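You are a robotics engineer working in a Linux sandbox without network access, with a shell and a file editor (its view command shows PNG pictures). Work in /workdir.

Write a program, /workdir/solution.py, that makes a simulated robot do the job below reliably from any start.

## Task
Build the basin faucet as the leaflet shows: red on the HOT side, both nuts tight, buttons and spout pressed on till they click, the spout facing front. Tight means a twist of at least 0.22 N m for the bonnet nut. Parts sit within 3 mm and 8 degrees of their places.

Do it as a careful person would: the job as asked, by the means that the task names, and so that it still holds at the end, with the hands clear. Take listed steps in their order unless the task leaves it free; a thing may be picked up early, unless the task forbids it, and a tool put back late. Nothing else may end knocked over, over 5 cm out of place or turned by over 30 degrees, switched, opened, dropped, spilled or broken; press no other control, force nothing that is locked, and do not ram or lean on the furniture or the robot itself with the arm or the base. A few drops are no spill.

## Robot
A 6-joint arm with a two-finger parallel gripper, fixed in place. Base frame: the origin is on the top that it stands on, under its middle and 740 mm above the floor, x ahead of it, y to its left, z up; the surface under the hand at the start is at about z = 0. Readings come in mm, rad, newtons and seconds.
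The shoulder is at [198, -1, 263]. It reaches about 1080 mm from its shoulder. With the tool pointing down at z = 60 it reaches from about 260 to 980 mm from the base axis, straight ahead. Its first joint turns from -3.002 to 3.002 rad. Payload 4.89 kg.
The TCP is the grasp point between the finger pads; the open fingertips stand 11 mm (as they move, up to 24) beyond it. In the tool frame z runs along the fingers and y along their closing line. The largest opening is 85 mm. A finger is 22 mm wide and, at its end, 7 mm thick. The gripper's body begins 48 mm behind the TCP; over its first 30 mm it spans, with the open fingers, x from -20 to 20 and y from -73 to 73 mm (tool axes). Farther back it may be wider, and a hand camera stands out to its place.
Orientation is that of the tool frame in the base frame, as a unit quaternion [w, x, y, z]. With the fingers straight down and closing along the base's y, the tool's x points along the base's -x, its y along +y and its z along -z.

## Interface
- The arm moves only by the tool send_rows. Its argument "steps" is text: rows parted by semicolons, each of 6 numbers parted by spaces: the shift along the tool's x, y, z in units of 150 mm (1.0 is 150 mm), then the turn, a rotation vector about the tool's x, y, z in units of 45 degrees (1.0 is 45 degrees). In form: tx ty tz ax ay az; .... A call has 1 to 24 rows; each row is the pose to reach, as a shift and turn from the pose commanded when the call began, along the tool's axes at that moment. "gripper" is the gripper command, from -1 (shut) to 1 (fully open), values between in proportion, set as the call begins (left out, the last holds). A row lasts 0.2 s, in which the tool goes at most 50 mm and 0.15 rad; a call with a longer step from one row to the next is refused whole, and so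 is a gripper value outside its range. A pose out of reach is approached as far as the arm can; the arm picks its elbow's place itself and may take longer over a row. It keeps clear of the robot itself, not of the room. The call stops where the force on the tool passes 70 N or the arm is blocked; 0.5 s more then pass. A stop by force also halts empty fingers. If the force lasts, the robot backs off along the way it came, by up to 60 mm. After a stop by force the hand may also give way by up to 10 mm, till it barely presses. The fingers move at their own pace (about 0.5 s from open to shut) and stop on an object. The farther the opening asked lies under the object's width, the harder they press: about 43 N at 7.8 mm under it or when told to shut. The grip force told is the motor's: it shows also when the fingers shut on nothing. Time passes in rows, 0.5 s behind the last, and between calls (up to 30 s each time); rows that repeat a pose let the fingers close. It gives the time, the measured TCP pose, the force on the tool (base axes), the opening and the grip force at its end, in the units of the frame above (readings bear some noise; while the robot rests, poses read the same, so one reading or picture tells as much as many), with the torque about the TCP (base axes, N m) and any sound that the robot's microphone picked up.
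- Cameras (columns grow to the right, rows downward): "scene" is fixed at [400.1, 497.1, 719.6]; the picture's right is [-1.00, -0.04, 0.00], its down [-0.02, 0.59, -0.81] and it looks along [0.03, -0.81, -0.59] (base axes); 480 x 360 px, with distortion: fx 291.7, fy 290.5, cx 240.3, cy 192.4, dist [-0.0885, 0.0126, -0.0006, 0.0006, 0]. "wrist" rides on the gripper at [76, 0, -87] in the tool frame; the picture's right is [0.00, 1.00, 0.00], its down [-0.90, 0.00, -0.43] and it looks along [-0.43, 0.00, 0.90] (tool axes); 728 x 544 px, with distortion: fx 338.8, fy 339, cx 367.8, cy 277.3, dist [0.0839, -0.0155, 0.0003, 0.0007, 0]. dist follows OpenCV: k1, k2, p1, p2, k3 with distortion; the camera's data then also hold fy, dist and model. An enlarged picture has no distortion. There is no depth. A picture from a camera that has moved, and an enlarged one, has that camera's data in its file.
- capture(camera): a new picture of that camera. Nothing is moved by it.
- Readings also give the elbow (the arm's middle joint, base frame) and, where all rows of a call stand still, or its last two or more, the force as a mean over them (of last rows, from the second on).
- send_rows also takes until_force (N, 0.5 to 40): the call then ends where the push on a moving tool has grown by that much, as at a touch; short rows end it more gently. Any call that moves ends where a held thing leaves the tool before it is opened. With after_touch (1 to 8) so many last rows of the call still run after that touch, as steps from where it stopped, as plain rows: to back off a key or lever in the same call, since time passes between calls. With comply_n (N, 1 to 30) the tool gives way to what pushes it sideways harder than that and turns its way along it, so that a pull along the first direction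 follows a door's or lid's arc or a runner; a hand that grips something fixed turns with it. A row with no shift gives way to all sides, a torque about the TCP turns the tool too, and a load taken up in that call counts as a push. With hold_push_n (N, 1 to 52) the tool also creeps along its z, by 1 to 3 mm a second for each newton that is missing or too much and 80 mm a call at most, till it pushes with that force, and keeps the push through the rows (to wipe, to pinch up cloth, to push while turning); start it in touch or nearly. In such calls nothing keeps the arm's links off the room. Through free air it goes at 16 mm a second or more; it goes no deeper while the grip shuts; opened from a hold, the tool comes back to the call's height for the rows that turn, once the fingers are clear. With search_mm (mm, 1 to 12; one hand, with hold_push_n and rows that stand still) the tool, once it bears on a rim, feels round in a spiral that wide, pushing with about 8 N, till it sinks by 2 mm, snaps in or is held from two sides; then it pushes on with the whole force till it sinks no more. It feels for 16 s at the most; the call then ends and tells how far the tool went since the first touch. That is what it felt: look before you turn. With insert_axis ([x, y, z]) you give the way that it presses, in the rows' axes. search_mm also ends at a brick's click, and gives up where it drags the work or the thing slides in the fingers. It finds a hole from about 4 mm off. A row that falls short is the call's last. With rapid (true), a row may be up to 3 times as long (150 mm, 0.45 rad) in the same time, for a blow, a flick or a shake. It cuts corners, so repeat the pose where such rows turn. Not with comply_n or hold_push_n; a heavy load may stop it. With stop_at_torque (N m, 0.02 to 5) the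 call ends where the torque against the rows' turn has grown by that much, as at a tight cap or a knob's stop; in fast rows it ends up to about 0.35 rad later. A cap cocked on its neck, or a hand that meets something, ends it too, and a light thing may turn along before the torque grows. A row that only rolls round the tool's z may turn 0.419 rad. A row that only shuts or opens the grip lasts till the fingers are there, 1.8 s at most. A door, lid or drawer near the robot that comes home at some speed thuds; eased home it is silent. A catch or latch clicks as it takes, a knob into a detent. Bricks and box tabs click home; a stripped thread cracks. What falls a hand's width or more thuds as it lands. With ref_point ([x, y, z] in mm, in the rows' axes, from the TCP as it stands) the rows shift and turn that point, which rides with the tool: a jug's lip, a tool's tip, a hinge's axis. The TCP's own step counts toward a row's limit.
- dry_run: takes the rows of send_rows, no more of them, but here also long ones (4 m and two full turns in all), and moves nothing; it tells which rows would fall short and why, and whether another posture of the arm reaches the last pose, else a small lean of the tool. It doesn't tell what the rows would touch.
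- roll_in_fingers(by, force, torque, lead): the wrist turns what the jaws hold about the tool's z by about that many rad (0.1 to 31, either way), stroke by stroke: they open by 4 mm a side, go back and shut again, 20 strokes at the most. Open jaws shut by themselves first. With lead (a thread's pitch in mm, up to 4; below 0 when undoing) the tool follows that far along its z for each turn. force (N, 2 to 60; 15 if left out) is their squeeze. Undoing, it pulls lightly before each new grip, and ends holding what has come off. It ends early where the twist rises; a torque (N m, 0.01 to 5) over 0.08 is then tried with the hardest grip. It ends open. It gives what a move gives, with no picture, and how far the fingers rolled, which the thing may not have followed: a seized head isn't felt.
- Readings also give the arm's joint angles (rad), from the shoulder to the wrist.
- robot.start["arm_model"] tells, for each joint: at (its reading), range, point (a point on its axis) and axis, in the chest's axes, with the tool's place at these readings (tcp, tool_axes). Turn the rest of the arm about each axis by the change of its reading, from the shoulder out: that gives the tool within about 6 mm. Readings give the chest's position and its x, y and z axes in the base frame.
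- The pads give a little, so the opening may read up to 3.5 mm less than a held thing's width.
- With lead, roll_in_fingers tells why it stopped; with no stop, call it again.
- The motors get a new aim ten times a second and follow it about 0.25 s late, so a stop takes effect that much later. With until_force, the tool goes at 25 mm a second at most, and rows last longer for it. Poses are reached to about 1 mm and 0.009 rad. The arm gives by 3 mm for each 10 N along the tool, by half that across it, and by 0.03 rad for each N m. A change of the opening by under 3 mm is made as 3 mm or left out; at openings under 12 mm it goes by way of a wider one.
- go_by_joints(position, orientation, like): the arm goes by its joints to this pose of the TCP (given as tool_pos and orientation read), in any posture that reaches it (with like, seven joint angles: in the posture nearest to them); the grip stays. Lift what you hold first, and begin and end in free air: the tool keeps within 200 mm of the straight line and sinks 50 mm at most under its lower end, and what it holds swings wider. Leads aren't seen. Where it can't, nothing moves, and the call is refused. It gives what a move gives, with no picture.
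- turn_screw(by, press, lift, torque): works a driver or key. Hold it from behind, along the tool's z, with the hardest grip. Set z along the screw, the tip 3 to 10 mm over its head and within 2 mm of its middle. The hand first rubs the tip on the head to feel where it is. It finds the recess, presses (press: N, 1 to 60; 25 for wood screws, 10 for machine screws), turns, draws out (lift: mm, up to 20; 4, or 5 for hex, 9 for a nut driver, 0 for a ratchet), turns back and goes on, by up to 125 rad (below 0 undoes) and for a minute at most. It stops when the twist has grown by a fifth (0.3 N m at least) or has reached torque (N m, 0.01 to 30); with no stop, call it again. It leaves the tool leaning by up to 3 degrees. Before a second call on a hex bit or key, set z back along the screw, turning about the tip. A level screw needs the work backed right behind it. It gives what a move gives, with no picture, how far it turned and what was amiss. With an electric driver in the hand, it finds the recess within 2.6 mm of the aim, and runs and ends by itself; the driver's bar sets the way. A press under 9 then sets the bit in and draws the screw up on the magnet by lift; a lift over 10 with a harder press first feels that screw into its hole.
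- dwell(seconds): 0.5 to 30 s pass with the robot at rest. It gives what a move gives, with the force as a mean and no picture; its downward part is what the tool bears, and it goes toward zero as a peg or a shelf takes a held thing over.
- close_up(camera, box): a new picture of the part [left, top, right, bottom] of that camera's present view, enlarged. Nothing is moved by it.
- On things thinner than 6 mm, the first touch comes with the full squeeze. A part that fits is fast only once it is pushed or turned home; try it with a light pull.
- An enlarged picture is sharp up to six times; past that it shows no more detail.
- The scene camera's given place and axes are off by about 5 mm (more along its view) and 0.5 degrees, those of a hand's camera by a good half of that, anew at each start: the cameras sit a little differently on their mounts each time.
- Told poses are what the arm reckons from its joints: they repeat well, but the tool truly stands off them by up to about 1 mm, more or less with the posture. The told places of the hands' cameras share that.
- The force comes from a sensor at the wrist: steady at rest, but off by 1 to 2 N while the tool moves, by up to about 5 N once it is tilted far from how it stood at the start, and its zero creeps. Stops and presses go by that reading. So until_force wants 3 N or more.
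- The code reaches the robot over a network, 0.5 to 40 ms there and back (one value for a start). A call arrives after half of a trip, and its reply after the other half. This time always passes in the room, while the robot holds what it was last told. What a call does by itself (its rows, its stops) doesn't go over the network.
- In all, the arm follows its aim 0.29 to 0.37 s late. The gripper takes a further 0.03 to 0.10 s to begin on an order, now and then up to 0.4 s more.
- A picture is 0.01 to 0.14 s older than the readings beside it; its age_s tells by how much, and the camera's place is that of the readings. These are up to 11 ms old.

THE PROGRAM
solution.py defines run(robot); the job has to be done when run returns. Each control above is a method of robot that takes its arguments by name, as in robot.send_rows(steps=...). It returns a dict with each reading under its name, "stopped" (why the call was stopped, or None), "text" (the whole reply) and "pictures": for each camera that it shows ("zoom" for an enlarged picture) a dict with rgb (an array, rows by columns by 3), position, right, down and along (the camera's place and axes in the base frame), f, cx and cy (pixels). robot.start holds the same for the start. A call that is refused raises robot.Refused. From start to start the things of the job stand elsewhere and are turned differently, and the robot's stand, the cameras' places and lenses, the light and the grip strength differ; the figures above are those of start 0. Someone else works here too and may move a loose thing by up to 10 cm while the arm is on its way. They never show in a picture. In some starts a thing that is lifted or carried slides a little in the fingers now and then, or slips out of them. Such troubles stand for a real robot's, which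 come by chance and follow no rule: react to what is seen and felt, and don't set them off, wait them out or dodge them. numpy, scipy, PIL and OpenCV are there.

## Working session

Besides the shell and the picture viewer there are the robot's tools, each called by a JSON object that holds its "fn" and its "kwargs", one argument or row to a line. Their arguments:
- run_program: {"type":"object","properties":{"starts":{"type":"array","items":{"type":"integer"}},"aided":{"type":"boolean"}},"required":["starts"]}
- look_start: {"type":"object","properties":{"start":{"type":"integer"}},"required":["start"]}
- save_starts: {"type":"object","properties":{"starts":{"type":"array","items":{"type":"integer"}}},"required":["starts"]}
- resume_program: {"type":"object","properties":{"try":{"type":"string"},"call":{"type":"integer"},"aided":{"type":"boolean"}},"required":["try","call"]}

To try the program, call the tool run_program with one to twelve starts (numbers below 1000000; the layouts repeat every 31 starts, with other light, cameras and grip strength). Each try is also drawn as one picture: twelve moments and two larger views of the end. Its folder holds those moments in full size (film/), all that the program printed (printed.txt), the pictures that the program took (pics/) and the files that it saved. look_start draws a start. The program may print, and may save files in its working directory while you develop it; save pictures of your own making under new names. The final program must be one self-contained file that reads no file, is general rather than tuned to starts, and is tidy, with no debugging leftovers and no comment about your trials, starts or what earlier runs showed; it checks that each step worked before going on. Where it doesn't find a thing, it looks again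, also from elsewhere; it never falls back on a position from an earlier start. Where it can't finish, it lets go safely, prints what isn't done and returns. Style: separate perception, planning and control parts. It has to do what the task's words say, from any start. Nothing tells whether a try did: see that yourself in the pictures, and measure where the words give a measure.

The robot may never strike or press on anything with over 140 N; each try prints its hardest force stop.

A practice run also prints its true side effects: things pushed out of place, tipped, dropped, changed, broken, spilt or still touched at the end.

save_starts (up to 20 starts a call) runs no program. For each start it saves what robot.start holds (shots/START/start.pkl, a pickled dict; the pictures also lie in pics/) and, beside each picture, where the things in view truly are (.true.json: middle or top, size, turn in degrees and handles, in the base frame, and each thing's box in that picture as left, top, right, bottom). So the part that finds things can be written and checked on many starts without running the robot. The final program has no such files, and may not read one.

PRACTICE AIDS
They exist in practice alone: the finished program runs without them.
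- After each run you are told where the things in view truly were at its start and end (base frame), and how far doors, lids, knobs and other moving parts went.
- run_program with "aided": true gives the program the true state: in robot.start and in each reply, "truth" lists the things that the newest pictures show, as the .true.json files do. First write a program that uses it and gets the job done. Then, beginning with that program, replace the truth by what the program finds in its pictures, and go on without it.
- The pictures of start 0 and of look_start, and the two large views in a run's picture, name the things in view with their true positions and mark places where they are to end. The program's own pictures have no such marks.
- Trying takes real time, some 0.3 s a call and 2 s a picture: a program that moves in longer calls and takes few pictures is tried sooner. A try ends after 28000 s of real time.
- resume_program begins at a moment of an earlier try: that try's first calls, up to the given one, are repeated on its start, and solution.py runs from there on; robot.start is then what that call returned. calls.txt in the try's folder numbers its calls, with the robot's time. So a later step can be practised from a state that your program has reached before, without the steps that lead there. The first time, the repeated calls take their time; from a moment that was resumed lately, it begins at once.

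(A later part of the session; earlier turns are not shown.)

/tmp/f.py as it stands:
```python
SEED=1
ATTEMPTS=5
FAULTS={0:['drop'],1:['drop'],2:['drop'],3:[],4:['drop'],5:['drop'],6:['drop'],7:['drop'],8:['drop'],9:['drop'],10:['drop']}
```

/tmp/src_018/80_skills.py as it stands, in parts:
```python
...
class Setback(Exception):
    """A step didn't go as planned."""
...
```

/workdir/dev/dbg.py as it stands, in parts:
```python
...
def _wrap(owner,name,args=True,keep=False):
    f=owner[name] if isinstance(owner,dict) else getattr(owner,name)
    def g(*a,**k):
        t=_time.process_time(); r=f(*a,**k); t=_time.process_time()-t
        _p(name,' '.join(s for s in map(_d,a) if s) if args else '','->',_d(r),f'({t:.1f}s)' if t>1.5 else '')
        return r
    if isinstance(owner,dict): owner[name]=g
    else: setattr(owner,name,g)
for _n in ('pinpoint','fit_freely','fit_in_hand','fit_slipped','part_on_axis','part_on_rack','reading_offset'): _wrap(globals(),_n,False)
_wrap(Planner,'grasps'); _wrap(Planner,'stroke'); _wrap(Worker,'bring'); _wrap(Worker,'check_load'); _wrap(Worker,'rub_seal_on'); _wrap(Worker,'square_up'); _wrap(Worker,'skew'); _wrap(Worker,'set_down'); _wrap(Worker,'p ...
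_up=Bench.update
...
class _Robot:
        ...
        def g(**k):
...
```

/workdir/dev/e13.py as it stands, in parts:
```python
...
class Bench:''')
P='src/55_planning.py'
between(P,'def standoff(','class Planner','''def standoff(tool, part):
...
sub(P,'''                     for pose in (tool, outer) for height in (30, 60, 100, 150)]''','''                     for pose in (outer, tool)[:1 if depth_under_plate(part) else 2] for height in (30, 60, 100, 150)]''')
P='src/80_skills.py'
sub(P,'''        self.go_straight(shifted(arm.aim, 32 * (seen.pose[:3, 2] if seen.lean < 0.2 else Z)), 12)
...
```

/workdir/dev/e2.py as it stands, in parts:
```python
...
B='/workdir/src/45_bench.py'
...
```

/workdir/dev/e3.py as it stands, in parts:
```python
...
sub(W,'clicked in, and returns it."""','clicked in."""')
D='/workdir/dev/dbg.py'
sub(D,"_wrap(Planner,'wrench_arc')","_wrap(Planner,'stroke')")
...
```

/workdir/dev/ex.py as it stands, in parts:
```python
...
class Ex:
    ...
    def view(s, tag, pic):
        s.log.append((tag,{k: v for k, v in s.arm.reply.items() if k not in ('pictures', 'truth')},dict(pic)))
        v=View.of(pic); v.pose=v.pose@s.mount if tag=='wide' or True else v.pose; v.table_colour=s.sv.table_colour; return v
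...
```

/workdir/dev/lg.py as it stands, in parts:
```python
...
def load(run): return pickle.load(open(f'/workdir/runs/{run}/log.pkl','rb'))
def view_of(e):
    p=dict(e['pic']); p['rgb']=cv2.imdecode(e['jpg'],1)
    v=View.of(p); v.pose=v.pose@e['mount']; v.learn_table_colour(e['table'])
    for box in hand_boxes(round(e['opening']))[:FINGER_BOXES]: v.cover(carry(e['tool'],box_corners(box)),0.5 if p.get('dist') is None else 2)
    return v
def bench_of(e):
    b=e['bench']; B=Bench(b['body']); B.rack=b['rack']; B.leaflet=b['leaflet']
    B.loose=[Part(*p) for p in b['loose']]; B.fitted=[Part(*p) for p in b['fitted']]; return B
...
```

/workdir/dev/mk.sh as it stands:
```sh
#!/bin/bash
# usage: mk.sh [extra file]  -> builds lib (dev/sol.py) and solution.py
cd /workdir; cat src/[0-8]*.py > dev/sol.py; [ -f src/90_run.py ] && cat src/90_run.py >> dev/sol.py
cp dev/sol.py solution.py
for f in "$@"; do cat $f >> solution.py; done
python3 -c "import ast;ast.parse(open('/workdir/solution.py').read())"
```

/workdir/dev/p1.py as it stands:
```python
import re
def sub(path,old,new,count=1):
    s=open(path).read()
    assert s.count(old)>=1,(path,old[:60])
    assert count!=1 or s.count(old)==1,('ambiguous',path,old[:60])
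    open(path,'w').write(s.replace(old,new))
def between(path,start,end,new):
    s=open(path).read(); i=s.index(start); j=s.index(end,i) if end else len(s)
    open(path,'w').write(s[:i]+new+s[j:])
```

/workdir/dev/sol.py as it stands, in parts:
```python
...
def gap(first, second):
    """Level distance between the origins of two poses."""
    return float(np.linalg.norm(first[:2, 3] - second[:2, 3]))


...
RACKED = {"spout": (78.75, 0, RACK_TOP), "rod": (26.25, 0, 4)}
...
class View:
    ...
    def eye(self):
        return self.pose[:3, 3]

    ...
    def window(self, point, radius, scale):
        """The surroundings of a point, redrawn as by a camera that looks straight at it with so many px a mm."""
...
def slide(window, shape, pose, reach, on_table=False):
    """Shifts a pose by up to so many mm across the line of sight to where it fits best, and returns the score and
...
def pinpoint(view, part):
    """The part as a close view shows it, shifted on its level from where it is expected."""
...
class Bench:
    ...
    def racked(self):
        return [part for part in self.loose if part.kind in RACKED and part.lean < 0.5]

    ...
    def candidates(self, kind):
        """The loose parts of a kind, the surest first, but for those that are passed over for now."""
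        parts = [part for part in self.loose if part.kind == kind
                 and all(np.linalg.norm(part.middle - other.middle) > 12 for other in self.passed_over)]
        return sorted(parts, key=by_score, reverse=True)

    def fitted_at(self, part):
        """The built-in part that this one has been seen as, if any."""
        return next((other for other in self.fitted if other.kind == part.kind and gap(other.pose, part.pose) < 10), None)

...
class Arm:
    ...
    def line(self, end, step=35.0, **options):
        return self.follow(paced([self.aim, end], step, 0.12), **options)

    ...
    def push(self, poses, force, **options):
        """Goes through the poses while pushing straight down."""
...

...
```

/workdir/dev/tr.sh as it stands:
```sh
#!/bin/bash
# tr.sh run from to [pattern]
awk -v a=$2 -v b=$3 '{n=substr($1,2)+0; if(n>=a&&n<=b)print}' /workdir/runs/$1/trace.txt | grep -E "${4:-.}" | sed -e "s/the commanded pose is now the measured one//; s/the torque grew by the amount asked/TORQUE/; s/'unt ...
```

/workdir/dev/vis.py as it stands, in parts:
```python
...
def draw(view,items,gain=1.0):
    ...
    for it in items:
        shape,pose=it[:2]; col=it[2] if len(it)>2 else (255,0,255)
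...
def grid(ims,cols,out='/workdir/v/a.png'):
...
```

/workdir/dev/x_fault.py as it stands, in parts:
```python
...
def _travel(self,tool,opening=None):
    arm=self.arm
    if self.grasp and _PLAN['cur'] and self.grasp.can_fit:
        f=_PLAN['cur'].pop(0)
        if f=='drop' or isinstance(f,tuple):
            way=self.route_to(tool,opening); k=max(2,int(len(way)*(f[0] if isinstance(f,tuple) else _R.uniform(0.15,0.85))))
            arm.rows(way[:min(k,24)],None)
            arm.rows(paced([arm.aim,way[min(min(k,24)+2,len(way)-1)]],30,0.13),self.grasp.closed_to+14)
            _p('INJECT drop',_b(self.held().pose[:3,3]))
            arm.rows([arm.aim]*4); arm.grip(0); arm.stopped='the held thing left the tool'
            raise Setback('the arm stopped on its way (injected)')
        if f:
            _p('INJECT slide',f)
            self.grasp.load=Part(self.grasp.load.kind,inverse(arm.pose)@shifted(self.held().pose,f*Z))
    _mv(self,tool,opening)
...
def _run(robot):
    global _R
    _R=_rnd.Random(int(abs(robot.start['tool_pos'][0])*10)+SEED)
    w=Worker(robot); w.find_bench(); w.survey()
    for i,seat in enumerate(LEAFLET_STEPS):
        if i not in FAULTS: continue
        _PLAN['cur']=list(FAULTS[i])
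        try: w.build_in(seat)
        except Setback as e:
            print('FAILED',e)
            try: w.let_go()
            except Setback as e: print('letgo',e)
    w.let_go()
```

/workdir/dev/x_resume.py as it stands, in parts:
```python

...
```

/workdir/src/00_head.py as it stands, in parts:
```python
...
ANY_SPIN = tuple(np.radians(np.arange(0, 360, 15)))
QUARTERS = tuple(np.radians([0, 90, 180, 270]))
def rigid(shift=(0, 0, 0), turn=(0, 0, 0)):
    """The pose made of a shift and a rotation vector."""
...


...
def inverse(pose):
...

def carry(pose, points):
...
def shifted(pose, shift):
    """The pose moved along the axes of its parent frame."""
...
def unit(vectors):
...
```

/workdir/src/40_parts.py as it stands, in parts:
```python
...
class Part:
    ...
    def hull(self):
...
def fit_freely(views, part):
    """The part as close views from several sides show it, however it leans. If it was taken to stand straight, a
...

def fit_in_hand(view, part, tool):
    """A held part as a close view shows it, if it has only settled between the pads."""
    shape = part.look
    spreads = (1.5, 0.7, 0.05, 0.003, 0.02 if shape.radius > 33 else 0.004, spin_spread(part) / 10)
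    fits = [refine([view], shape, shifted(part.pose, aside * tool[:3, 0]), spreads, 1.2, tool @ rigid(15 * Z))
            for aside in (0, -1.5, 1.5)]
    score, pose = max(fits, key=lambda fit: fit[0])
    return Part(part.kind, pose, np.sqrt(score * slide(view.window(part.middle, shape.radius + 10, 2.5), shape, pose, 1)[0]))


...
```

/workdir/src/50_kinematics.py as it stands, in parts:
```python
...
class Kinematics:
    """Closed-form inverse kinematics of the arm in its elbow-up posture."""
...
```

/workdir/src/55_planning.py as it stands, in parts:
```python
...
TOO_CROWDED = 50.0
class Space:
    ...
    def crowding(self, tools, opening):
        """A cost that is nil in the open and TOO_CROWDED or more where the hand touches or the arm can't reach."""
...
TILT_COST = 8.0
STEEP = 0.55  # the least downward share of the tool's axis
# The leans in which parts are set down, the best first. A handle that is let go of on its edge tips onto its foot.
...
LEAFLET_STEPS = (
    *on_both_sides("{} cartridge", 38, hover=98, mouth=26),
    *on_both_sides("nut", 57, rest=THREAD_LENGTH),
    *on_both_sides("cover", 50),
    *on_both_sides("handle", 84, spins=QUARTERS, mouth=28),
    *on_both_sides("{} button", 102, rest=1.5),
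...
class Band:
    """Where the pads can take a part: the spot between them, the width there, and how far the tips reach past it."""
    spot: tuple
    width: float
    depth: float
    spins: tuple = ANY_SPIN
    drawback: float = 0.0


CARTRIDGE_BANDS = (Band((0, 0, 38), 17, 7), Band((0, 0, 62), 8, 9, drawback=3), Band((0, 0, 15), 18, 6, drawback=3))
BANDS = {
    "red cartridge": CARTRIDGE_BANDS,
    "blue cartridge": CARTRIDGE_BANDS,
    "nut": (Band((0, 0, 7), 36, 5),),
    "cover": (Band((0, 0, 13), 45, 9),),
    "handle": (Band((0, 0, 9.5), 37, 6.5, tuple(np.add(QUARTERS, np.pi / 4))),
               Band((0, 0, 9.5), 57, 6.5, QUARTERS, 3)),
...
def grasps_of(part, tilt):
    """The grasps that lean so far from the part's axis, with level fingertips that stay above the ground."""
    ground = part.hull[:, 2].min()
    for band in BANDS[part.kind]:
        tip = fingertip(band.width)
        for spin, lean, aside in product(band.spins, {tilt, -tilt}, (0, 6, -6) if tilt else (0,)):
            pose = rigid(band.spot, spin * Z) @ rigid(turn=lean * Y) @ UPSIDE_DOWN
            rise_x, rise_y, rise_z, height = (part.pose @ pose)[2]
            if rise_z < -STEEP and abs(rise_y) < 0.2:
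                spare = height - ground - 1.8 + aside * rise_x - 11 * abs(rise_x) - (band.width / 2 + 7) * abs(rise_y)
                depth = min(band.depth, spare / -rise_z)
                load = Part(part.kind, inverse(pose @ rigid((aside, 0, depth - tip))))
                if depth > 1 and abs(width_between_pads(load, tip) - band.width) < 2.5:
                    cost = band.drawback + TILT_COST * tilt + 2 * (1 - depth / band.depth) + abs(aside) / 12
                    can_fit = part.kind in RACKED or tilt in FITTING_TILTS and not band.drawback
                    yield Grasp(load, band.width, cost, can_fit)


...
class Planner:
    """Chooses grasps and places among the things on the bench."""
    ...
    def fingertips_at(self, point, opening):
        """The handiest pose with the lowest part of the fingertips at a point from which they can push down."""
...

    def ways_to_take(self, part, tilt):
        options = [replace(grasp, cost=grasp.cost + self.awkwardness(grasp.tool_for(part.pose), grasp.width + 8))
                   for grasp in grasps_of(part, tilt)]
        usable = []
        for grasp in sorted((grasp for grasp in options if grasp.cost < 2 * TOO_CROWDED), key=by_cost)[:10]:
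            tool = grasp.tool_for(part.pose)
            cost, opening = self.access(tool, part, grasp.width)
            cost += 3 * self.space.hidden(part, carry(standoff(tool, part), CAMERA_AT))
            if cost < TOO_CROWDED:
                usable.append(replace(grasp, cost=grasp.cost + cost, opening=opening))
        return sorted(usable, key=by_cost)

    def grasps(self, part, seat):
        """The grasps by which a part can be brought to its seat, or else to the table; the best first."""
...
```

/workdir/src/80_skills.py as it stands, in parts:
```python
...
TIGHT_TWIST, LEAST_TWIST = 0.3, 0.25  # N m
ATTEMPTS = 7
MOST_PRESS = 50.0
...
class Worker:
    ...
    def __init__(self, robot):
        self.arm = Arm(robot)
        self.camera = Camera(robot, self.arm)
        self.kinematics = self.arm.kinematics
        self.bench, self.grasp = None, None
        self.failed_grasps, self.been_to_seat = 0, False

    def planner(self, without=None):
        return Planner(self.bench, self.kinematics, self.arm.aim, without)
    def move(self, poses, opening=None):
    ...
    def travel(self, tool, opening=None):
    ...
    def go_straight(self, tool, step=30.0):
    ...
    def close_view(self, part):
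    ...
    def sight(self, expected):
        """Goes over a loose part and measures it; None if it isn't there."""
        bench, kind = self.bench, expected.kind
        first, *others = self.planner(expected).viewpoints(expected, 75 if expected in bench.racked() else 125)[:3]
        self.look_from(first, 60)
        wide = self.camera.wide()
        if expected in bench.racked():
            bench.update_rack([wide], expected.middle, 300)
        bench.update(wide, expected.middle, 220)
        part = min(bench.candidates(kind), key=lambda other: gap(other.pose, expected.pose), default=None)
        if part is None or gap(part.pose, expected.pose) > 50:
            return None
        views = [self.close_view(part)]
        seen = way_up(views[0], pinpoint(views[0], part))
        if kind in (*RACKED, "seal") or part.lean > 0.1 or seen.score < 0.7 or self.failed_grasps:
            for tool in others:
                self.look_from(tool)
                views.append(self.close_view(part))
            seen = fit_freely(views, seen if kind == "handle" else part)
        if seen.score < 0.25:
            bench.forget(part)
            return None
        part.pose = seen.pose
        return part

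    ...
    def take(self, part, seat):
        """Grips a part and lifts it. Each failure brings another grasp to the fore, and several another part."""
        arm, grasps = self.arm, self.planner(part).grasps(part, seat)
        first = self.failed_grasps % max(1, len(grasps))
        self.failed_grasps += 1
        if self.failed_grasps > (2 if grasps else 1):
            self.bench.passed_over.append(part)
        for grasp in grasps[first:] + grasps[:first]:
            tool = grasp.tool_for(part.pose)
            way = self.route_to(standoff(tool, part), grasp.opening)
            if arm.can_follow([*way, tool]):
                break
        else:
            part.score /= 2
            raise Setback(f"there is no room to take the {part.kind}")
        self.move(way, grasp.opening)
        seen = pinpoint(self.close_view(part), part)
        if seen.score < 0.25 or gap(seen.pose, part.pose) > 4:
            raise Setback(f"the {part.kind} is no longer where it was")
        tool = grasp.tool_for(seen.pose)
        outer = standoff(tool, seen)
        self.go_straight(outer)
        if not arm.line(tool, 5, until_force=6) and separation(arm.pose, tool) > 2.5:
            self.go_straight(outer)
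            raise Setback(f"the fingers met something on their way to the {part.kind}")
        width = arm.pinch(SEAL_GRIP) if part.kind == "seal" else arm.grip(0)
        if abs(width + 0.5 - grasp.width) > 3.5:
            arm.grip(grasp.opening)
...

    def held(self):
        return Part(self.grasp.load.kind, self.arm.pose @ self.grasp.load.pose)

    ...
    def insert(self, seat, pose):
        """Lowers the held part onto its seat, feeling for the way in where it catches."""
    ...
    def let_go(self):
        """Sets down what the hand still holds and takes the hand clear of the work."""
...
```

View /workdir/v/a.png

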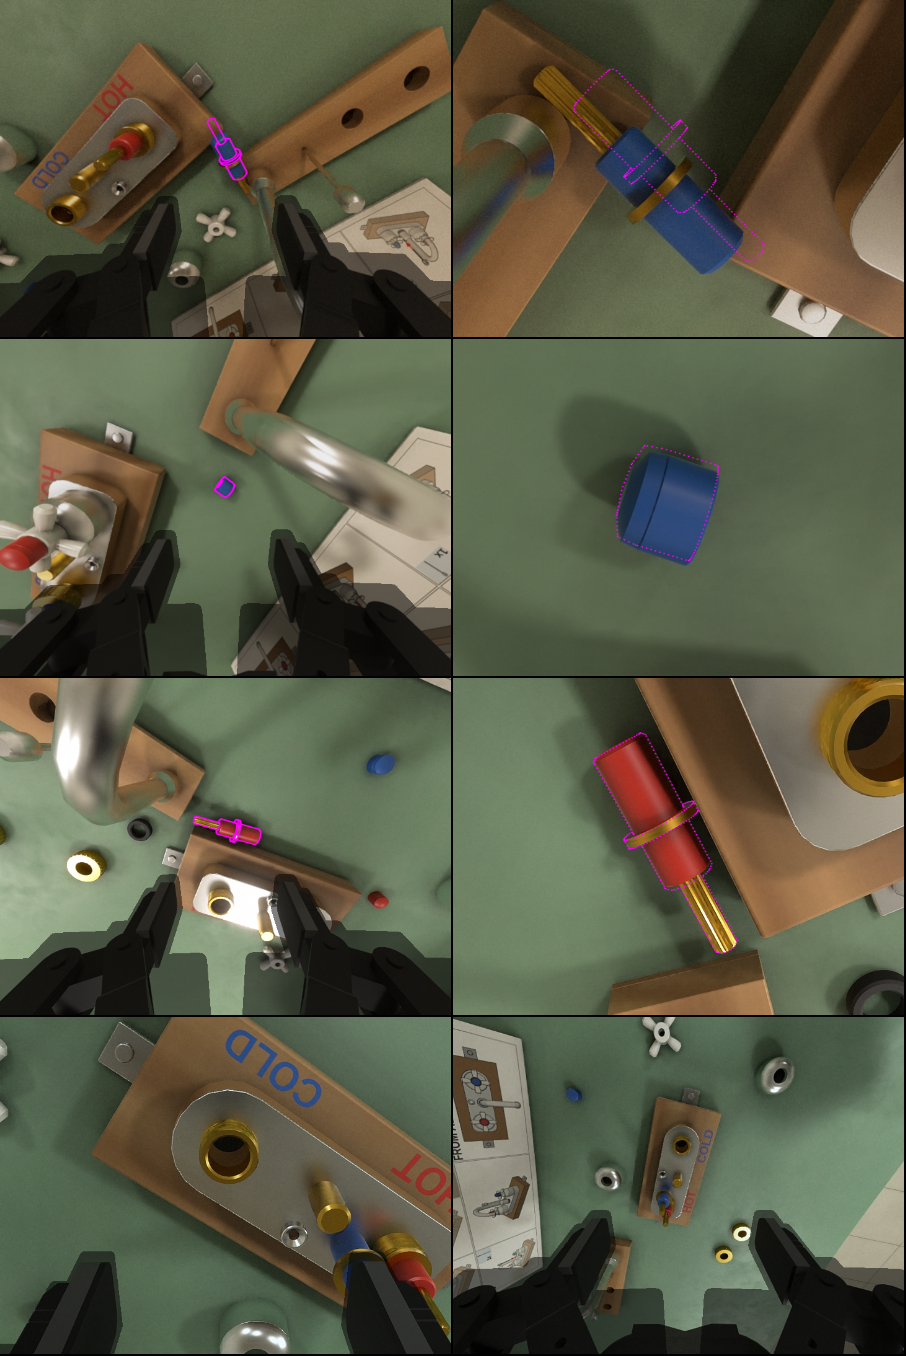

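```bash
cd /workdir; sed -n 24,79p src/25_fit.py; sed -n 1,96p src/40_parts.py; grep -n "def window" -A16 src/20_view.py; grep -n "^def " src/00_head.py | tr '\n' ' '; sed -n 262,268p src/10_shapes.py
```

```text
def halo(window, shape, pose):
    """Pixels of a band just outside the shape's silhouette."""
    scale = window.scale_at(carry(pose, shape.middle))
    outside = np.ones(window.clear.shape, np.uint8)
    columns, rows = np.clip(window.project(carry(pose, shape.skin[0])).round().astype(int), 0, np.array(outside.shape[::-1]) - 1).T
    outside[rows, columns] = 0
    distance = cv2.distanceTransform(outside, cv2.DIST_L2, 3) / scale
    pixels = np.argwhere((distance > 2.5) & (distance < 5))[:, ::-1]
    return pixels[::max(1, len(pixels) // 120)]


def likeness(window, shape, pose, reach, on_table):
    """How well edges and colours match the shape, for each shift of its image by up to so many pixels."""
    _, pixels, normals = drawn_outline(window, shape, pose)
    directions = np.round(np.arctan2(normals[:, 1], normals[:, 0]) / np.pi * DIRECTIONS).astype(int) % DIRECTIONS
    edges = sum(patches(window.edges[k], pixels[directions == k], reach).sum(0) for k in set(directions))
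    edges = edges / np.maximum(patches(window.clear, pixels, reach).sum(0), 0.6 * len(normals))
    points, areas, materials = shape.face(carry(inverse(pose), window.eye))
    pixels, colours, weight = window.project(carry(pose, points)), 1.0, 1e-6
    for material in set(materials) - {"any"}:
        chosen = materials == material
        right, seen = (np.tensordot(areas[chosen], patches(image, pixels[chosen], reach), 1)
                       for image in (window.materials[material] * window.clear, window.clear))
        share = np.sqrt(areas[chosen].sum())
        colours, weight = colours * ((right + 0.5) / (seen + 1.0)) ** (share / 50), weight + share / 50
    scores = edges * colours ** (1 / weight)
    if on_table:
        strange = (1 - window.materials["table"]) * window.clear
        scores *= (1 - patches(strange, halo(window, shape, pose), reach).mean(0)) ** 1.5
    return scores


def slide(window, shape, pose, reach, on_table=False):
    """Shifts a pose by up to so many mm across the line of sight to where it fits best, and returns the score and
    that pose, at its former height."""
    middle = carry(pose, shape.middle)
    span = max(1, round(reach * window.scale_at(middle)))
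    scores = likeness(window, shape, pose, span, on_table)
    row, column = np.unravel_index(scores.argmax(), scores.shape)
    spot = window.on_level(window.project(middle) + [column - span, row - span], middle[2])[0]
    return float(scores.max()), shifted(pose, spot - middle)


@dataclass
class Matches:
    """Outline points of a shape and the edges found for them in one view."""
    view: View
    points: np.ndarray
    pixels: np.ndarray
    normals: np.ndarray
    weights: np.ndarray
    scale: float

    def misses(self, pose, camera=None):
        return ((self.view.project(carry(pose, self.points), camera) - self.pixels) * self.normals).sum(1) / self.scale

# =====================================================================================================================
# Perception: finding the parts
# =====================================================================================================================

SIGNATURES = {"red": ("red cartridge", "red button"), "blue": ("blue cartridge", "blue button"),
              "white": ("cover", "handle"), "brass": ("nut",), "rubber": ("seal",)}
SURE_SCORE, LEAST_SCORE = 0.6, 0.35


@dataclass(eq=False)
class Part:
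    kind: str
    pose: np.ndarray
    score: float = 1.0

    @property
    def shape(self):
        return SHAPES[self.kind]

    @property
    def is_lying_chrome(self):
        return self.kind in CORES and self.lean > 0.9

    @property
    def look(self):
        """The shape that pictures show of it."""
        return CORES[self.kind] if self.is_lying_chrome else self.shape

    @property
    def middle(self):
        return carry(self.pose, self.shape.middle)

    @property
    def hull(self):
        return carry(self.pose, self.shape.hull)

    @property
    def lean(self):
        return angle_between(self.pose[:3, 2], Z)


@cache
def resting_poses(kind, upright):
    """The poses in which a part can rest at the origin of a level surface: standing, or else in any other way."""
    turns = np.radians(np.arange(0, 90, 10)) if kind == "handle" else [0.0]
    if upright:
        return [rigid(turn=angle * Z) for angle in turns]
    poses = []
    for lean in np.radians(TOPPLED_LEANS[kind]):
        pose = rigid(turn=lean * X)
        pose = shifted(pose, -carry(pose, SHAPES[kind].skin[0])[:, 2].min() * Z)
        poses += [rigid(turn=angle * Z) @ pose for angle in (ANY_SPIN if lean < 3 and kind not in RACKED else turns)]
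    return poses


def spots_of(view, material):
    """Pixels in the middle of small patches of a material."""
    patch = cv2.GaussianBlur(view.materials[material] * (1 - view.materials["table"]) * view.clear, (0, 0), 1.0)
    mask = cv2.morphologyEx((patch > 0.35).astype(np.uint8), cv2.MORPH_CLOSE, np.ones((5, 5), np.uint8))
    count, labels, stats, middles = cv2.connectedComponentsWithStats(mask)
    spots = []
    for label in range(1, count):
        scale = view.scale_at(view.on_level(middles[label], 10)[0])
        length = stats[label, 2:4].max() / scale
        if stats[label, cv2.CC_STAT_AREA] > max(12, 30 * scale ** 2) and length < 140:
            pixels = np.argwhere(labels == label)[:, ::-1].astype(np.float32)
            pieces = int(np.ceil(length / 70))
            spots += list(cv2.kmeans(pixels, pieces, None, (cv2.TERM_CRITERIA_MAX_ITER, 10, 0), 1,
                                     cv2.KMEANS_PP_CENTERS)[2])
    return spots


def best_part(view, pixel, kinds, floor):
    """The part on a surface of this height that explains the picture best round this pixel."""
    point = view.on_level(pixel, floor + 15)[0]
    window = view.window(point, 78, np.clip(1.4 * view.scale_at(point), 1.2, 2.0))
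    found = []
    for upright in (True, False):
        for kind in kinds:
            shape, rough = SHAPES[kind], []
            for pose in resting_poses(kind, upright):
                middle = carry(pose, shape.middle)
                start = shifted(pose, view.on_level(pixel, floor + middle[2])[0] - middle)
                rough.append(slide(window, shape, start, 16, floor == 0))
            for _, pose in sorted(rough, key=lambda fit: -fit[0])[:2]:
                pose = refine([window], shape, pose, (2, 2, 0.01, 1e-4, 1e-4, 0.1), 2.5)[1]
                score = slide(window, shape, pose, 0.5, floor == 0)[0]
                found.append(Part(kind, pose, score if upright else 0.9 * score))
        if any(part.score > SURE_SCORE for part in found):
            break
    return max(found, key=by_score)


def by_score(part):
    return part.score

79:    def window(self, point, radius, scale):
80-        """The surroundings of a point, redrawn as by a camera that looks straight at it with so many px a mm."""
81-        half = int(radius * scale)
82-        window = View(None, frame(self.pose[:3, 0], point - self.eye, self.eye),
83-                      np.full(2, scale * np.linalg.norm(point - self.eye)), np.full(2, float(half)),
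84-                      table_colour=self.table_colour)
85-        grid = np.dstack(np.meshgrid(*[np.arange(2 * half + 1)] * 2))
86-        pixels = self.project(self.eye + window.rays(grid)).reshape(grid.shape)
87-        shrink = self.scale_at(point) / scale
88-        source = cv2.GaussianBlur(self.rgb, (0, 0), 0.4 * shrink) if shrink > 1.3 else self.rgb
89-        window.rgb = sample(source, pixels, cv2.BORDER_REPLICATE, cv2.INTER_CUBIC).clip(0, 255)
90-        window.clear = sample(self.clear, pixels, cv2.BORDER_CONSTANT)
91-        return window
92-
93-    @cached_property
94-    def smooth(self):
95-        return cv2.GaussianBlur(self.rgb, (0, 0), 0.9)
27:def rigid(shift=(0, 0, 0), turn=(0, 0, 0)): 38:def frame(x_axis, z_axis, origin=(0, 0, 0)): 47:def inverse(pose): 54:def carry(pose, points): 58:def shifted(pose, shift): 65:def turn_of(pose): 69:def blend(start, end, share): 75:def unit(vectors): 80:def heading(vector): 84:def level(angle): 88:def wrap(angle, period=2 * np.pi): 92:def angle_between(first, second): 96:def swung(start, end): 101:def gap(first, second): 106:def separation(first, second): 112:def lattice(xs, ys, zs): 116:def ramp(values, low, high):                             + [(*point, 8) for point in BEND] + [(80, 0, z, 10) for z in (96, 92, 88)]),
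          "rod": np.array([(0, 0, z, 2 if z < 100 else 6) for z in (2, *range(4, 99, 7), *range(103, 116, 2))])}
# How far a part's axis leans, in degrees, in each way that it can lie other than standing.
TOPPLED_LEANS = {"red cartridge": (82, 100), "blue cartridge": (82, 100), "red button": (90, 180),
                 "blue button": (90, 180), "nut": (90, 180), "cover": (90, 180), "handle": (), "seal": (90,),
                 "rod": (87.5,), "spout": (91.5, -91.5)}
```

```bash
cd /workdir; cat > dev/e15.py <<'E'
import sys; sys.path.insert(0,'dev')
from p1 import *
P='src/40_parts.py'
sub(P,'''def fit_in_hand(''','''def fit_propped(views, part):
    """The part as close views from several sides show it, if it may be propped up in any way near its place."""
    shape, options = part.shape, []
    windows = [view.window(part.middle, shape.radius + 30, 1.2) for view in views]
    for lean, spin in product(np.radians(np.arange(15, 166, 25)), ANY_SPIN):
        pose = rigid(part.middle, spin * Z) @ rigid(turn=lean * Y) @ rigid(-shape.middle)
        scores, poses = zip(*(slide(window, shape, pose, 25) for window in windows))
        rays = unit([carry(slid, shape.middle) - view.eye for slid, view in zip(poses, views)])
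        across = np.eye(3) - rays[:, :, None] * rays[:, None]
        middle = np.linalg.solve(across.sum(0), sum(matrix @ view.eye for matrix, view in zip(across, views)))
        options.append(Part(part.kind, shifted(pose, middle - part.middle), sum(scores)))
    fits = [fit_freely(views, option) for option in sorted(options, key=by_score)[-3:]]
    return max((fit for fit in fits if -3 < fit.hull[:, 2].min() < 90), key=by_score, default=part)


def fit_in_hand(''')
P='src/80_skills.py'
sub(P,'''            seen = fit_freely(views, seen if kind == "handle" else part)
''','''            seen = fit_freely(views, seen if kind == "handle" else part)
            if seen.score < 0.38 and others and kind not in RACKED:
                seen = max(seen, fit_propped(views, seen), key=lambda fit: fit.score + 0.1 * (fit is seen))
''')
P='src/55_planning.py'
sub(P,'''    drawback: float = 0.0
''','''    drawback: float = 0.0
    most_tilt: float = np.pi / 2  # from the part's axis, either way up
''')
sub(P,'''tuple(np.add(QUARTERS, np.pi / 4))),''','''tuple(np.add(QUARTERS, np.pi / 4)), most_tilt=0.5),''')
sub(P,'''    for band in BANDS[part.kind]:
''','''    for band in (band for band in BANDS[part.kind] if min(tilt, np.pi - tilt) <= band.most_tilt):
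''')
E
python dev/e15.py; dev/mk.sh; grep -n "ANY_SPIN =" src/*.py; sed -n 75,79p src/00_head.py; cd dev; cat > /tmp/a.py <<'E'
import sys; sys.path.insert(0,'/workdir/dev')
from lg import *
ims=[]
for run,n,kind in (('035_start94',146,'blue cartridge'),('035_start115',381,'cover')):
    L=load(run); es=[e for e in L if e['n']<=n][-3:]; vs=[view_of(e) for e in es]; B=bench_of(es[-1]); p=[q for q in B.candidates(kind) if q.lean>1][0]
    t=time.time(); a=fit_freely(vs,p); q=fit_propped(vs,a); print(a.score,q.score,carry(inverse(B.body),q.middle).round(),np.degrees(q.lean),time.time()-t)
    ims+=[cv2.resize(draw(v,[(q.shape,q.pose)]),None,fx=.5,fy=.5) for v in vs]
    K=Kinematics(pickle.load(open('/workdir/shots/1/start.pkl','rb'))); p.pose=q.pose
    print([f'{np.degrees(np.pi-g.load.lean):.0f}:{g.cost:.0f}' for g in Planner(B,K,es[-1]['tool'],p).grasps(p,LEAFLET_STEPS[1])])
grid(ims,3)
E
python /tmp/a.py
```

```text
src/00_head.py:23:ANY_SPIN = tuple(np.radians(np.arange(0, 360, 15)))
def unit(vectors):
    vectors = np.asarray(vectors, float)
    return vectors / np.maximum(np.linalg.norm(vectors, axis=-1, keepdims=True), 1e-9)


0.26176509261131287 0.8078359961509705 [-90.  83.  32.] 99.11585621254076 6.056991338729858
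['108:100']
0.39697369933128357 0.39697369933128357 [-231.  -60.   24.] 88.07022385039352 4.9109580516815186
['54:34', '54:34', '54:36', '72:36', '72:36', '72:36', '90:38', '90:39', '90:39', '108:41', '108:41', '108:41', '126:43', '126:44', '126:44', '135:45', '135:45', '135:45', '144:46', '144:47', '144:48']
```

View /workdir/v/a.png

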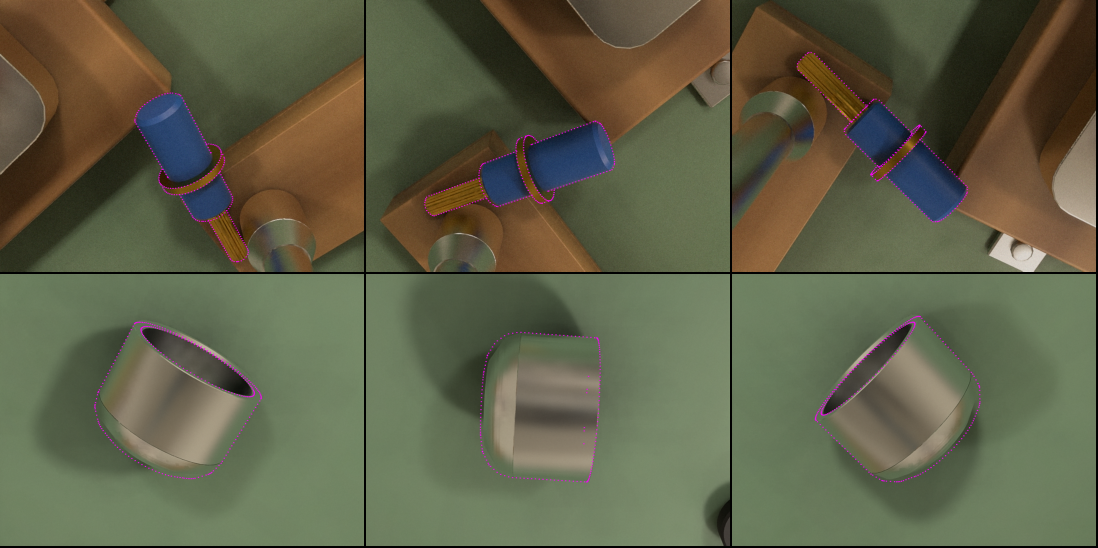

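```bash
cd /workdir; cat > dev/e16.py <<'E'
import sys; sys.path.insert(0,'dev')
from p1 import *
P='src/80_skills.py'
sub(P,'''                seen = max(seen, fit_propped(views, seen), key=lambda fit: fit.score + 0.1 * (fit is seen))
''','''                propped = fit_propped(views, seen)
                seen = propped if propped.score > 0.45 and bench.fitted_at(propped) is None else seen
''')
sub(P,'ATTEMPTS = 7','ATTEMPTS = 9')
sub(P,'''        self.failed_grasps, self.been_to_seat = 0, False

    def planner''','''        self.failed_grasps, self.been_to_seat, self.doubted = 0, False, np.eye(4)

    def planner''')
sub(P,'''        if self.failed_grasps > (2 if grasps else 1):
''','''        if self.failed_grasps > 3:
''')
sub(P,'''            part.score /= 2
            raise Setback(f"there is no room to take the {part.kind}")
        self.move(way, grasp.opening)
        seen = pinpoint(self.close_view(part), part)
        if seen.score < 0.25 or gap(seen.pose, part.pose) > 4:
            raise Setback(f"the {part.kind} is no longer where it was")
''','''            part.score /= 2
            if part in self.bench.loose and part not in self.bench.racked():
                self.drag_clear(part)
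            raise Setback(f"there was no room to take the {part.kind}")
        self.move(way, grasp.opening)
        seen = self.last_look(part)
''')
sub(P,'''    def held(self):''','''    def last_look(self, part):
        """The part as it is seen from just before it. If that look fails twice at one place, the earlier ones count."""
        seen = pinpoint(self.close_view(part), part)
        if seen.score > 0.25 and gap(seen.pose, part.pose) < 4:
            return seen
        if gap(self.doubted, part.pose) < 3:
            return part
        self.doubted = part.pose
        raise Setback(f"the {part.kind} is no longer where it was")

    def drag_clear(self, part):
        """Draws a hemmed-in part a little way towards the open with the shut fingertips."""
        arm = self.arm
        tool, way = self.planner(part).drag(part)
        self.travel(shifted(tool, 30 * Z), 0)
        if not arm.line(shifted(tool, -6 * Z), 2.5, until_force=4) and gap(arm.pose, tool) < 4:
            arm.push([shifted(arm.aim, reach * way) for reach in np.linspace(0, DRAG, 16)], 5)
        self.go_straight(shifted(arm.aim, 50 * Z), 10)

    def held(self):''')
P='src/55_planning.py'
sub(P,'''    def ways_to_take(''','''    def drag(self, part):
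        """A pose with the shut fingertips on top of a part, and a level way from there that leads into the open."""
        points, hull = self.space.points, part.hull
        others = KDTree(points[points[:, 2] < 200, :2])

        def freedom(way):
            return sum(others.query((hull + reach * way)[:, :2])[0].min() for reach in (5, 15, 30, 45))

        top = hull[hull[:, 2] > hull[:, 2].max() - 1].mean(0)
        for way in sorted(map(level, ANY_SPIN), key=freedom, reverse=True)[:6]:
            tool = self.fingertips_at(top - 3 * way, 0)
            if self.space.crowding([shifted(tool, share * DRAG * way) for share in (0, 0.5, 1)], 0) < TOO_CROWDED:
                return tool, way
        raise Setback(f"there is no room to get at the {part.kind}")

    def ways_to_take(''')
sub(P,'''STEEP = 0.55''','''DRAG = 32.0  # how far the fingertips draw a hemmed-in part
STEEP = 0.55''')
sub('dev/dbg.py',"_wrap(Worker,'push_seal_down')","_wrap(Worker,'push_seal_down'); _wrap(Worker,'drag_clear'); _wrap(Planner,'drag'); _wrap(globals(),'fit_propped',False)")
sub('dev/x_fault.py','''            try: w.let_go()
            except Setback as e: print('letgo',e)
''','''            break
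''')
E
python dev/e16.py; echo "ATTEMPTS=5; RUN='035_start98'; N=57; STEPS=[0]" > /tmp/f.py; dev/mk.sh dev/dbg.py /tmp/f.py dev/x_resume.py
```

```text
(no output)
```

{"fn": "save_starts", "kwargs": {
  "starts": [94,98,101,104,115]
}}

```text
shots/94: start.pkl, pics/000_scene.true.json, pics/000_wrist.true.json
shots/98: start.pkl, pics/000_scene.true.json, pics/000_wrist.true.json
shots/101: start.pkl, pics/000_scene.true.json, pics/000_wrist.true.json
shots/104: start.pkl, pics/000_scene.true.json, pics/000_wrist.true.json
shots/115: start.pkl, pics/000_scene.true.json, pics/000_wrist.true.json
```

{"fn": "resume_program", "kwargs": {
  "try": "035_start98",
  "call": 57,
  "aided": true
}}

```text
start 98: the program ran to its end; ended at 274 s after 77 calls; force stops 0; side effects: none; picture: runs/037_start98/film.png
truly, at the start (base frame, mm): valve cartridge middle [376.0, -353.0, 37.0], turned 149.0 degrees; trim cover middle [223.0, -347.0, 17.0], turned 77.0 degrees; cross handle middle [374.0, -155.0, 9.0], turned 150.0 degrees; valve cartridge middle [939.0, -183.0, 37.0], turned 109.0 degrees; trim cover middle [112.0, -462.0, 17.0], turned -9.0 degrees; cross handle middle [260.0, -566.0, 9.0], turned 80.0 degrees; spout seal middle [610.0, -283.0, 5.0], turned 67.0 degrees; lift rod middle [643.0, -357.0, 63.0], turned 169.0 degrees; bonnet nut middle [656.0, -217.0, 7.0], turned 16.0 degrees; bonnet nut middle [761.0, -220.0, 7.0], turned -169.0 degrees; index button middle [405.0, -435.0, 8.0], turned -26.0 degrees; swan spout middle [583.0, -389.0, 98.0], turned -11.0 degrees; valve rack middle [669.0, -362.0, 22.0], turned 169.0 degrees; leaflet middle [542.0, -589.0, 133.0], turned -178.0 degrees
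truly, at the end (base frame, mm): valve cartridge middle [502.0, -260.0, 75.0], turned -154.0 degrees; trim cover middle [223.0, -347.0, 17.0], turned 77.0 degrees; cross handle middle [374.0, -155.0, 9.0], turned 150.0 degrees; valve cartridge middle [939.0, -183.0, 37.0], turned 109.0 degrees; trim cover middle [112.0, -462.0, 17.0], turned -9.0 degrees; cross handle middle [260.0, -566.0, 9.0], turned 80.0 degrees; spout seal middle [610.0, -283.0, 5.0], turned 67.0 degrees; lift rod middle [643.0, -357.0, 63.0], turned 169.0 degrees; bonnet nut middle [656.0, -217.0, 7.0], turned 16.0 degrees; index button middle [303.0, -301.0, 8.0], turned -175.0 degrees; bonnet nut middle [761.0, -220.0, 7.0], turned -169.0 degrees; index button middle [405.0, -435.0, 8.0], turned -26.0 degrees; swan spout middle [583.0, -389.0, 98.0], turned -11.0 degrees; valve rack middle [669.0, -362.0, 22.0], turned 169.0 degrees; leaflet middle [542.0, -589.0, 133.0], turned -178.0 degrees
red cartridge on the HOT side: there was no room to take the red cartridge
```

```bash
cd /workdir; W=170 dev/tr.sh 037_start98 0 100 'drag|hold_push|SETBACK|grasps|bring|odd' | head -14; echo "ATTEMPTS=5; RUN='035_start101'; N=109; STEPS=[1]" > /tmp/f.py; dev/mk.sh dev/dbg.py /tmp/f.py dev/x_resume.py
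```

```text
[3 119s] odd [('tridge', (-71.1, 63.7), [-6.0, 34.0], 82, 128.0)]
[9 134s] grasps red cartridge@[-33.7 64.5 9.3] lean82.0 q0.56 red cartridge on the HOT side -> [] (1.6s)
[9 134s] drag red cartridge@[-33.7 64.5 9.3] lean82.0 q0.28 -> [, [-0.71 -0.71 0. ]] 
[12 146s] send 16 {'hold_push_n': 5} [-41.7 84.7 43.8] j6 1.962 F [0.1, 0.6, 0.6] Mz -0.02 w 0.0 g 30.6 
[13 148s] drag_clear red cartridge@[-33.7 64.5 9.3] lean82.0 q0.28 -> None 
[13 148s] SETBACK there was no room to take the red cartridge
[16 152s] odd [('tridge', (-52.1, 72.7), [-9.0, 36.0], 82, -107.0)]
[22 167s] grasps red cartridge@[-15.3 64.9 9.2] lean81.4 q0.25 red cartridge on the HOT side -> [Grasp(c46.3 o20 w8 fit0 tilt90 [62. 0. 15.64]), Grasp(c47.2 o20 w8 fit0 t
[32 194s] bring red cartridge on the HOT side -> Placing(c27.4 o26 seat0 [ -80. -200. 11.6]) 
[37 202s] odd [('tridge', (-114.5, -208.4), [-8.0, 36.0], 82, -81.0)]
[39 206s] odd [('tridge', (-114.5, -208.4), [-8.0, 36.0], 82, -81.0)]
[44 215s] grasps red cartridge@[ -78.3 -199.3 9.4] lean81.7 q0.60 red cartridge on the HOT side -> [Grasp(c18.7 o26 w8 fit0 tilt36 [30.44 -0. 65.8 ]), Grasp(c19.0 o26 w8 
[54 238s] bring red cartridge on the HOT side -> Placing(c10.0 o26 seat0 [-120. -200. -0.]) 
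[60 245s] grasps red cartridge@[-119.6 -199.5 0.3] lean0.0 q0.58 red cartridge on the HOT side -> [Grasp(c0.3 o35 w17 fit1 tilt0 [ 0. 0. 55.54]), Grasp(c0.3 o35 w17 fit1 
```

{"fn": "resume_program", "kwargs": {
  "try": "035_start101",
  "call": 109,
  "aided": true
}}

```text
start 101: the program ran to its end; ended at 361 s after 70 calls; force stops 0; side effects: none; picture: runs/038_start101/film.png
truly, at the start (base frame, mm): valve cartridge middle [766.0, -272.0, 37.0], turned 109.0 degrees; trim cover middle [493.0, -368.0, 17.0], turned -147.0 degrees; cross handle middle [270.0, -317.0, 9.0], turned 70.0 degrees; valve cartridge middle [686.0, -245.0, 37.0], turned 114.0 degrees; trim cover middle [283.0, -150.0, 17.0], turned 168.0 degrees; cross handle middle [120.0, -355.0, 9.0], turned -165.0 degrees; spout seal middle [951.0, -238.0, 5.0], turned 52.0 degrees; lift rod middle [714.0, -340.0, 63.0], turned 180.0 degrees; bonnet nut middle [557.0, -96.0, 7.0], turned -153.0 degrees; index button middle [183.0, -327.0, 8.0], turned 169.0 degrees; bonnet nut middle [621.0, -113.0, 7.0], turned -159.0 degrees; index button middle [373.0, -432.0, 8.0], turned 64.0 degrees; swan spout middle [660.0, -382.0, 98.0], turned 0.0 degrees; leaflet middle [534.0, -591.0, 133.0], turned -179.0 degrees; valve rack middle [740.0, -340.0, 22.0], turned 180.0 degrees
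truly, at the end (base frame, mm): valve cartridge middle [502.0, -260.0, 75.0], turned -122.0 degrees; trim cover middle [493.0, -368.0, 17.0], turned -147.0 degrees; cross handle middle [270.0, -317.0, 9.0], turned 70.0 degrees; valve cartridge middle [398.0, -261.0, 75.0], turned 67.0 degrees; trim cover middle [283.0, -150.0, 17.0], turned 168.0 degrees; cross handle middle [120.0, -355.0, 9.0], turned -165.0 degrees; spout seal middle [951.0, -238.0, 5.0], turned 52.0 degrees; lift rod middle [714.0, -341.0, 63.0], turned -180.0 degrees; bonnet nut middle [557.0, -96.0, 7.0], turned -153.0 degrees; index button middle [183.0, -327.0, 8.0], turned 169.0 degrees; bonnet nut middle [621.0, -113.0, 7.0], turned -159.0 degrees; index button middle [373.0, -432.0, 8.0], turned 64.0 degrees; swan spout middle [660.0, -382.0, 98.0], turned 0.0 degrees; leaflet middle [534.0, -591.0, 133.0], turned -179.0 degrees
```

```bash
cd /workdir; cat > /tmp/f.py <<'E'
SEED=1
ATTEMPTS=6
FAULTS={0:['drop'],1:['drop'],2:['drop'],3:[],4:['drop'],5:['drop'],6:['drop'],7:['drop'],8:['drop'],9:['drop'],10:['drop']}
E
python - <<'E'
import sys; sys.path.insert(0,'dev')
from p1 import *
sub('dev/x_fault.py',"            raise Setback('the arm stopped on its way (injected)')","            raise Setback('(injected)')")
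E
cat >> /tmp/f.py <<'E'
import builtins as _bi
def print(*a,**k):
    if '(injected)' not in str(a[0]) or 'file' in k: _bi.print(*a,**k)
E
dev/mk.sh dev/dbg.py /tmp/f.py dev/x_fault.py
```

```text
(no output)
```

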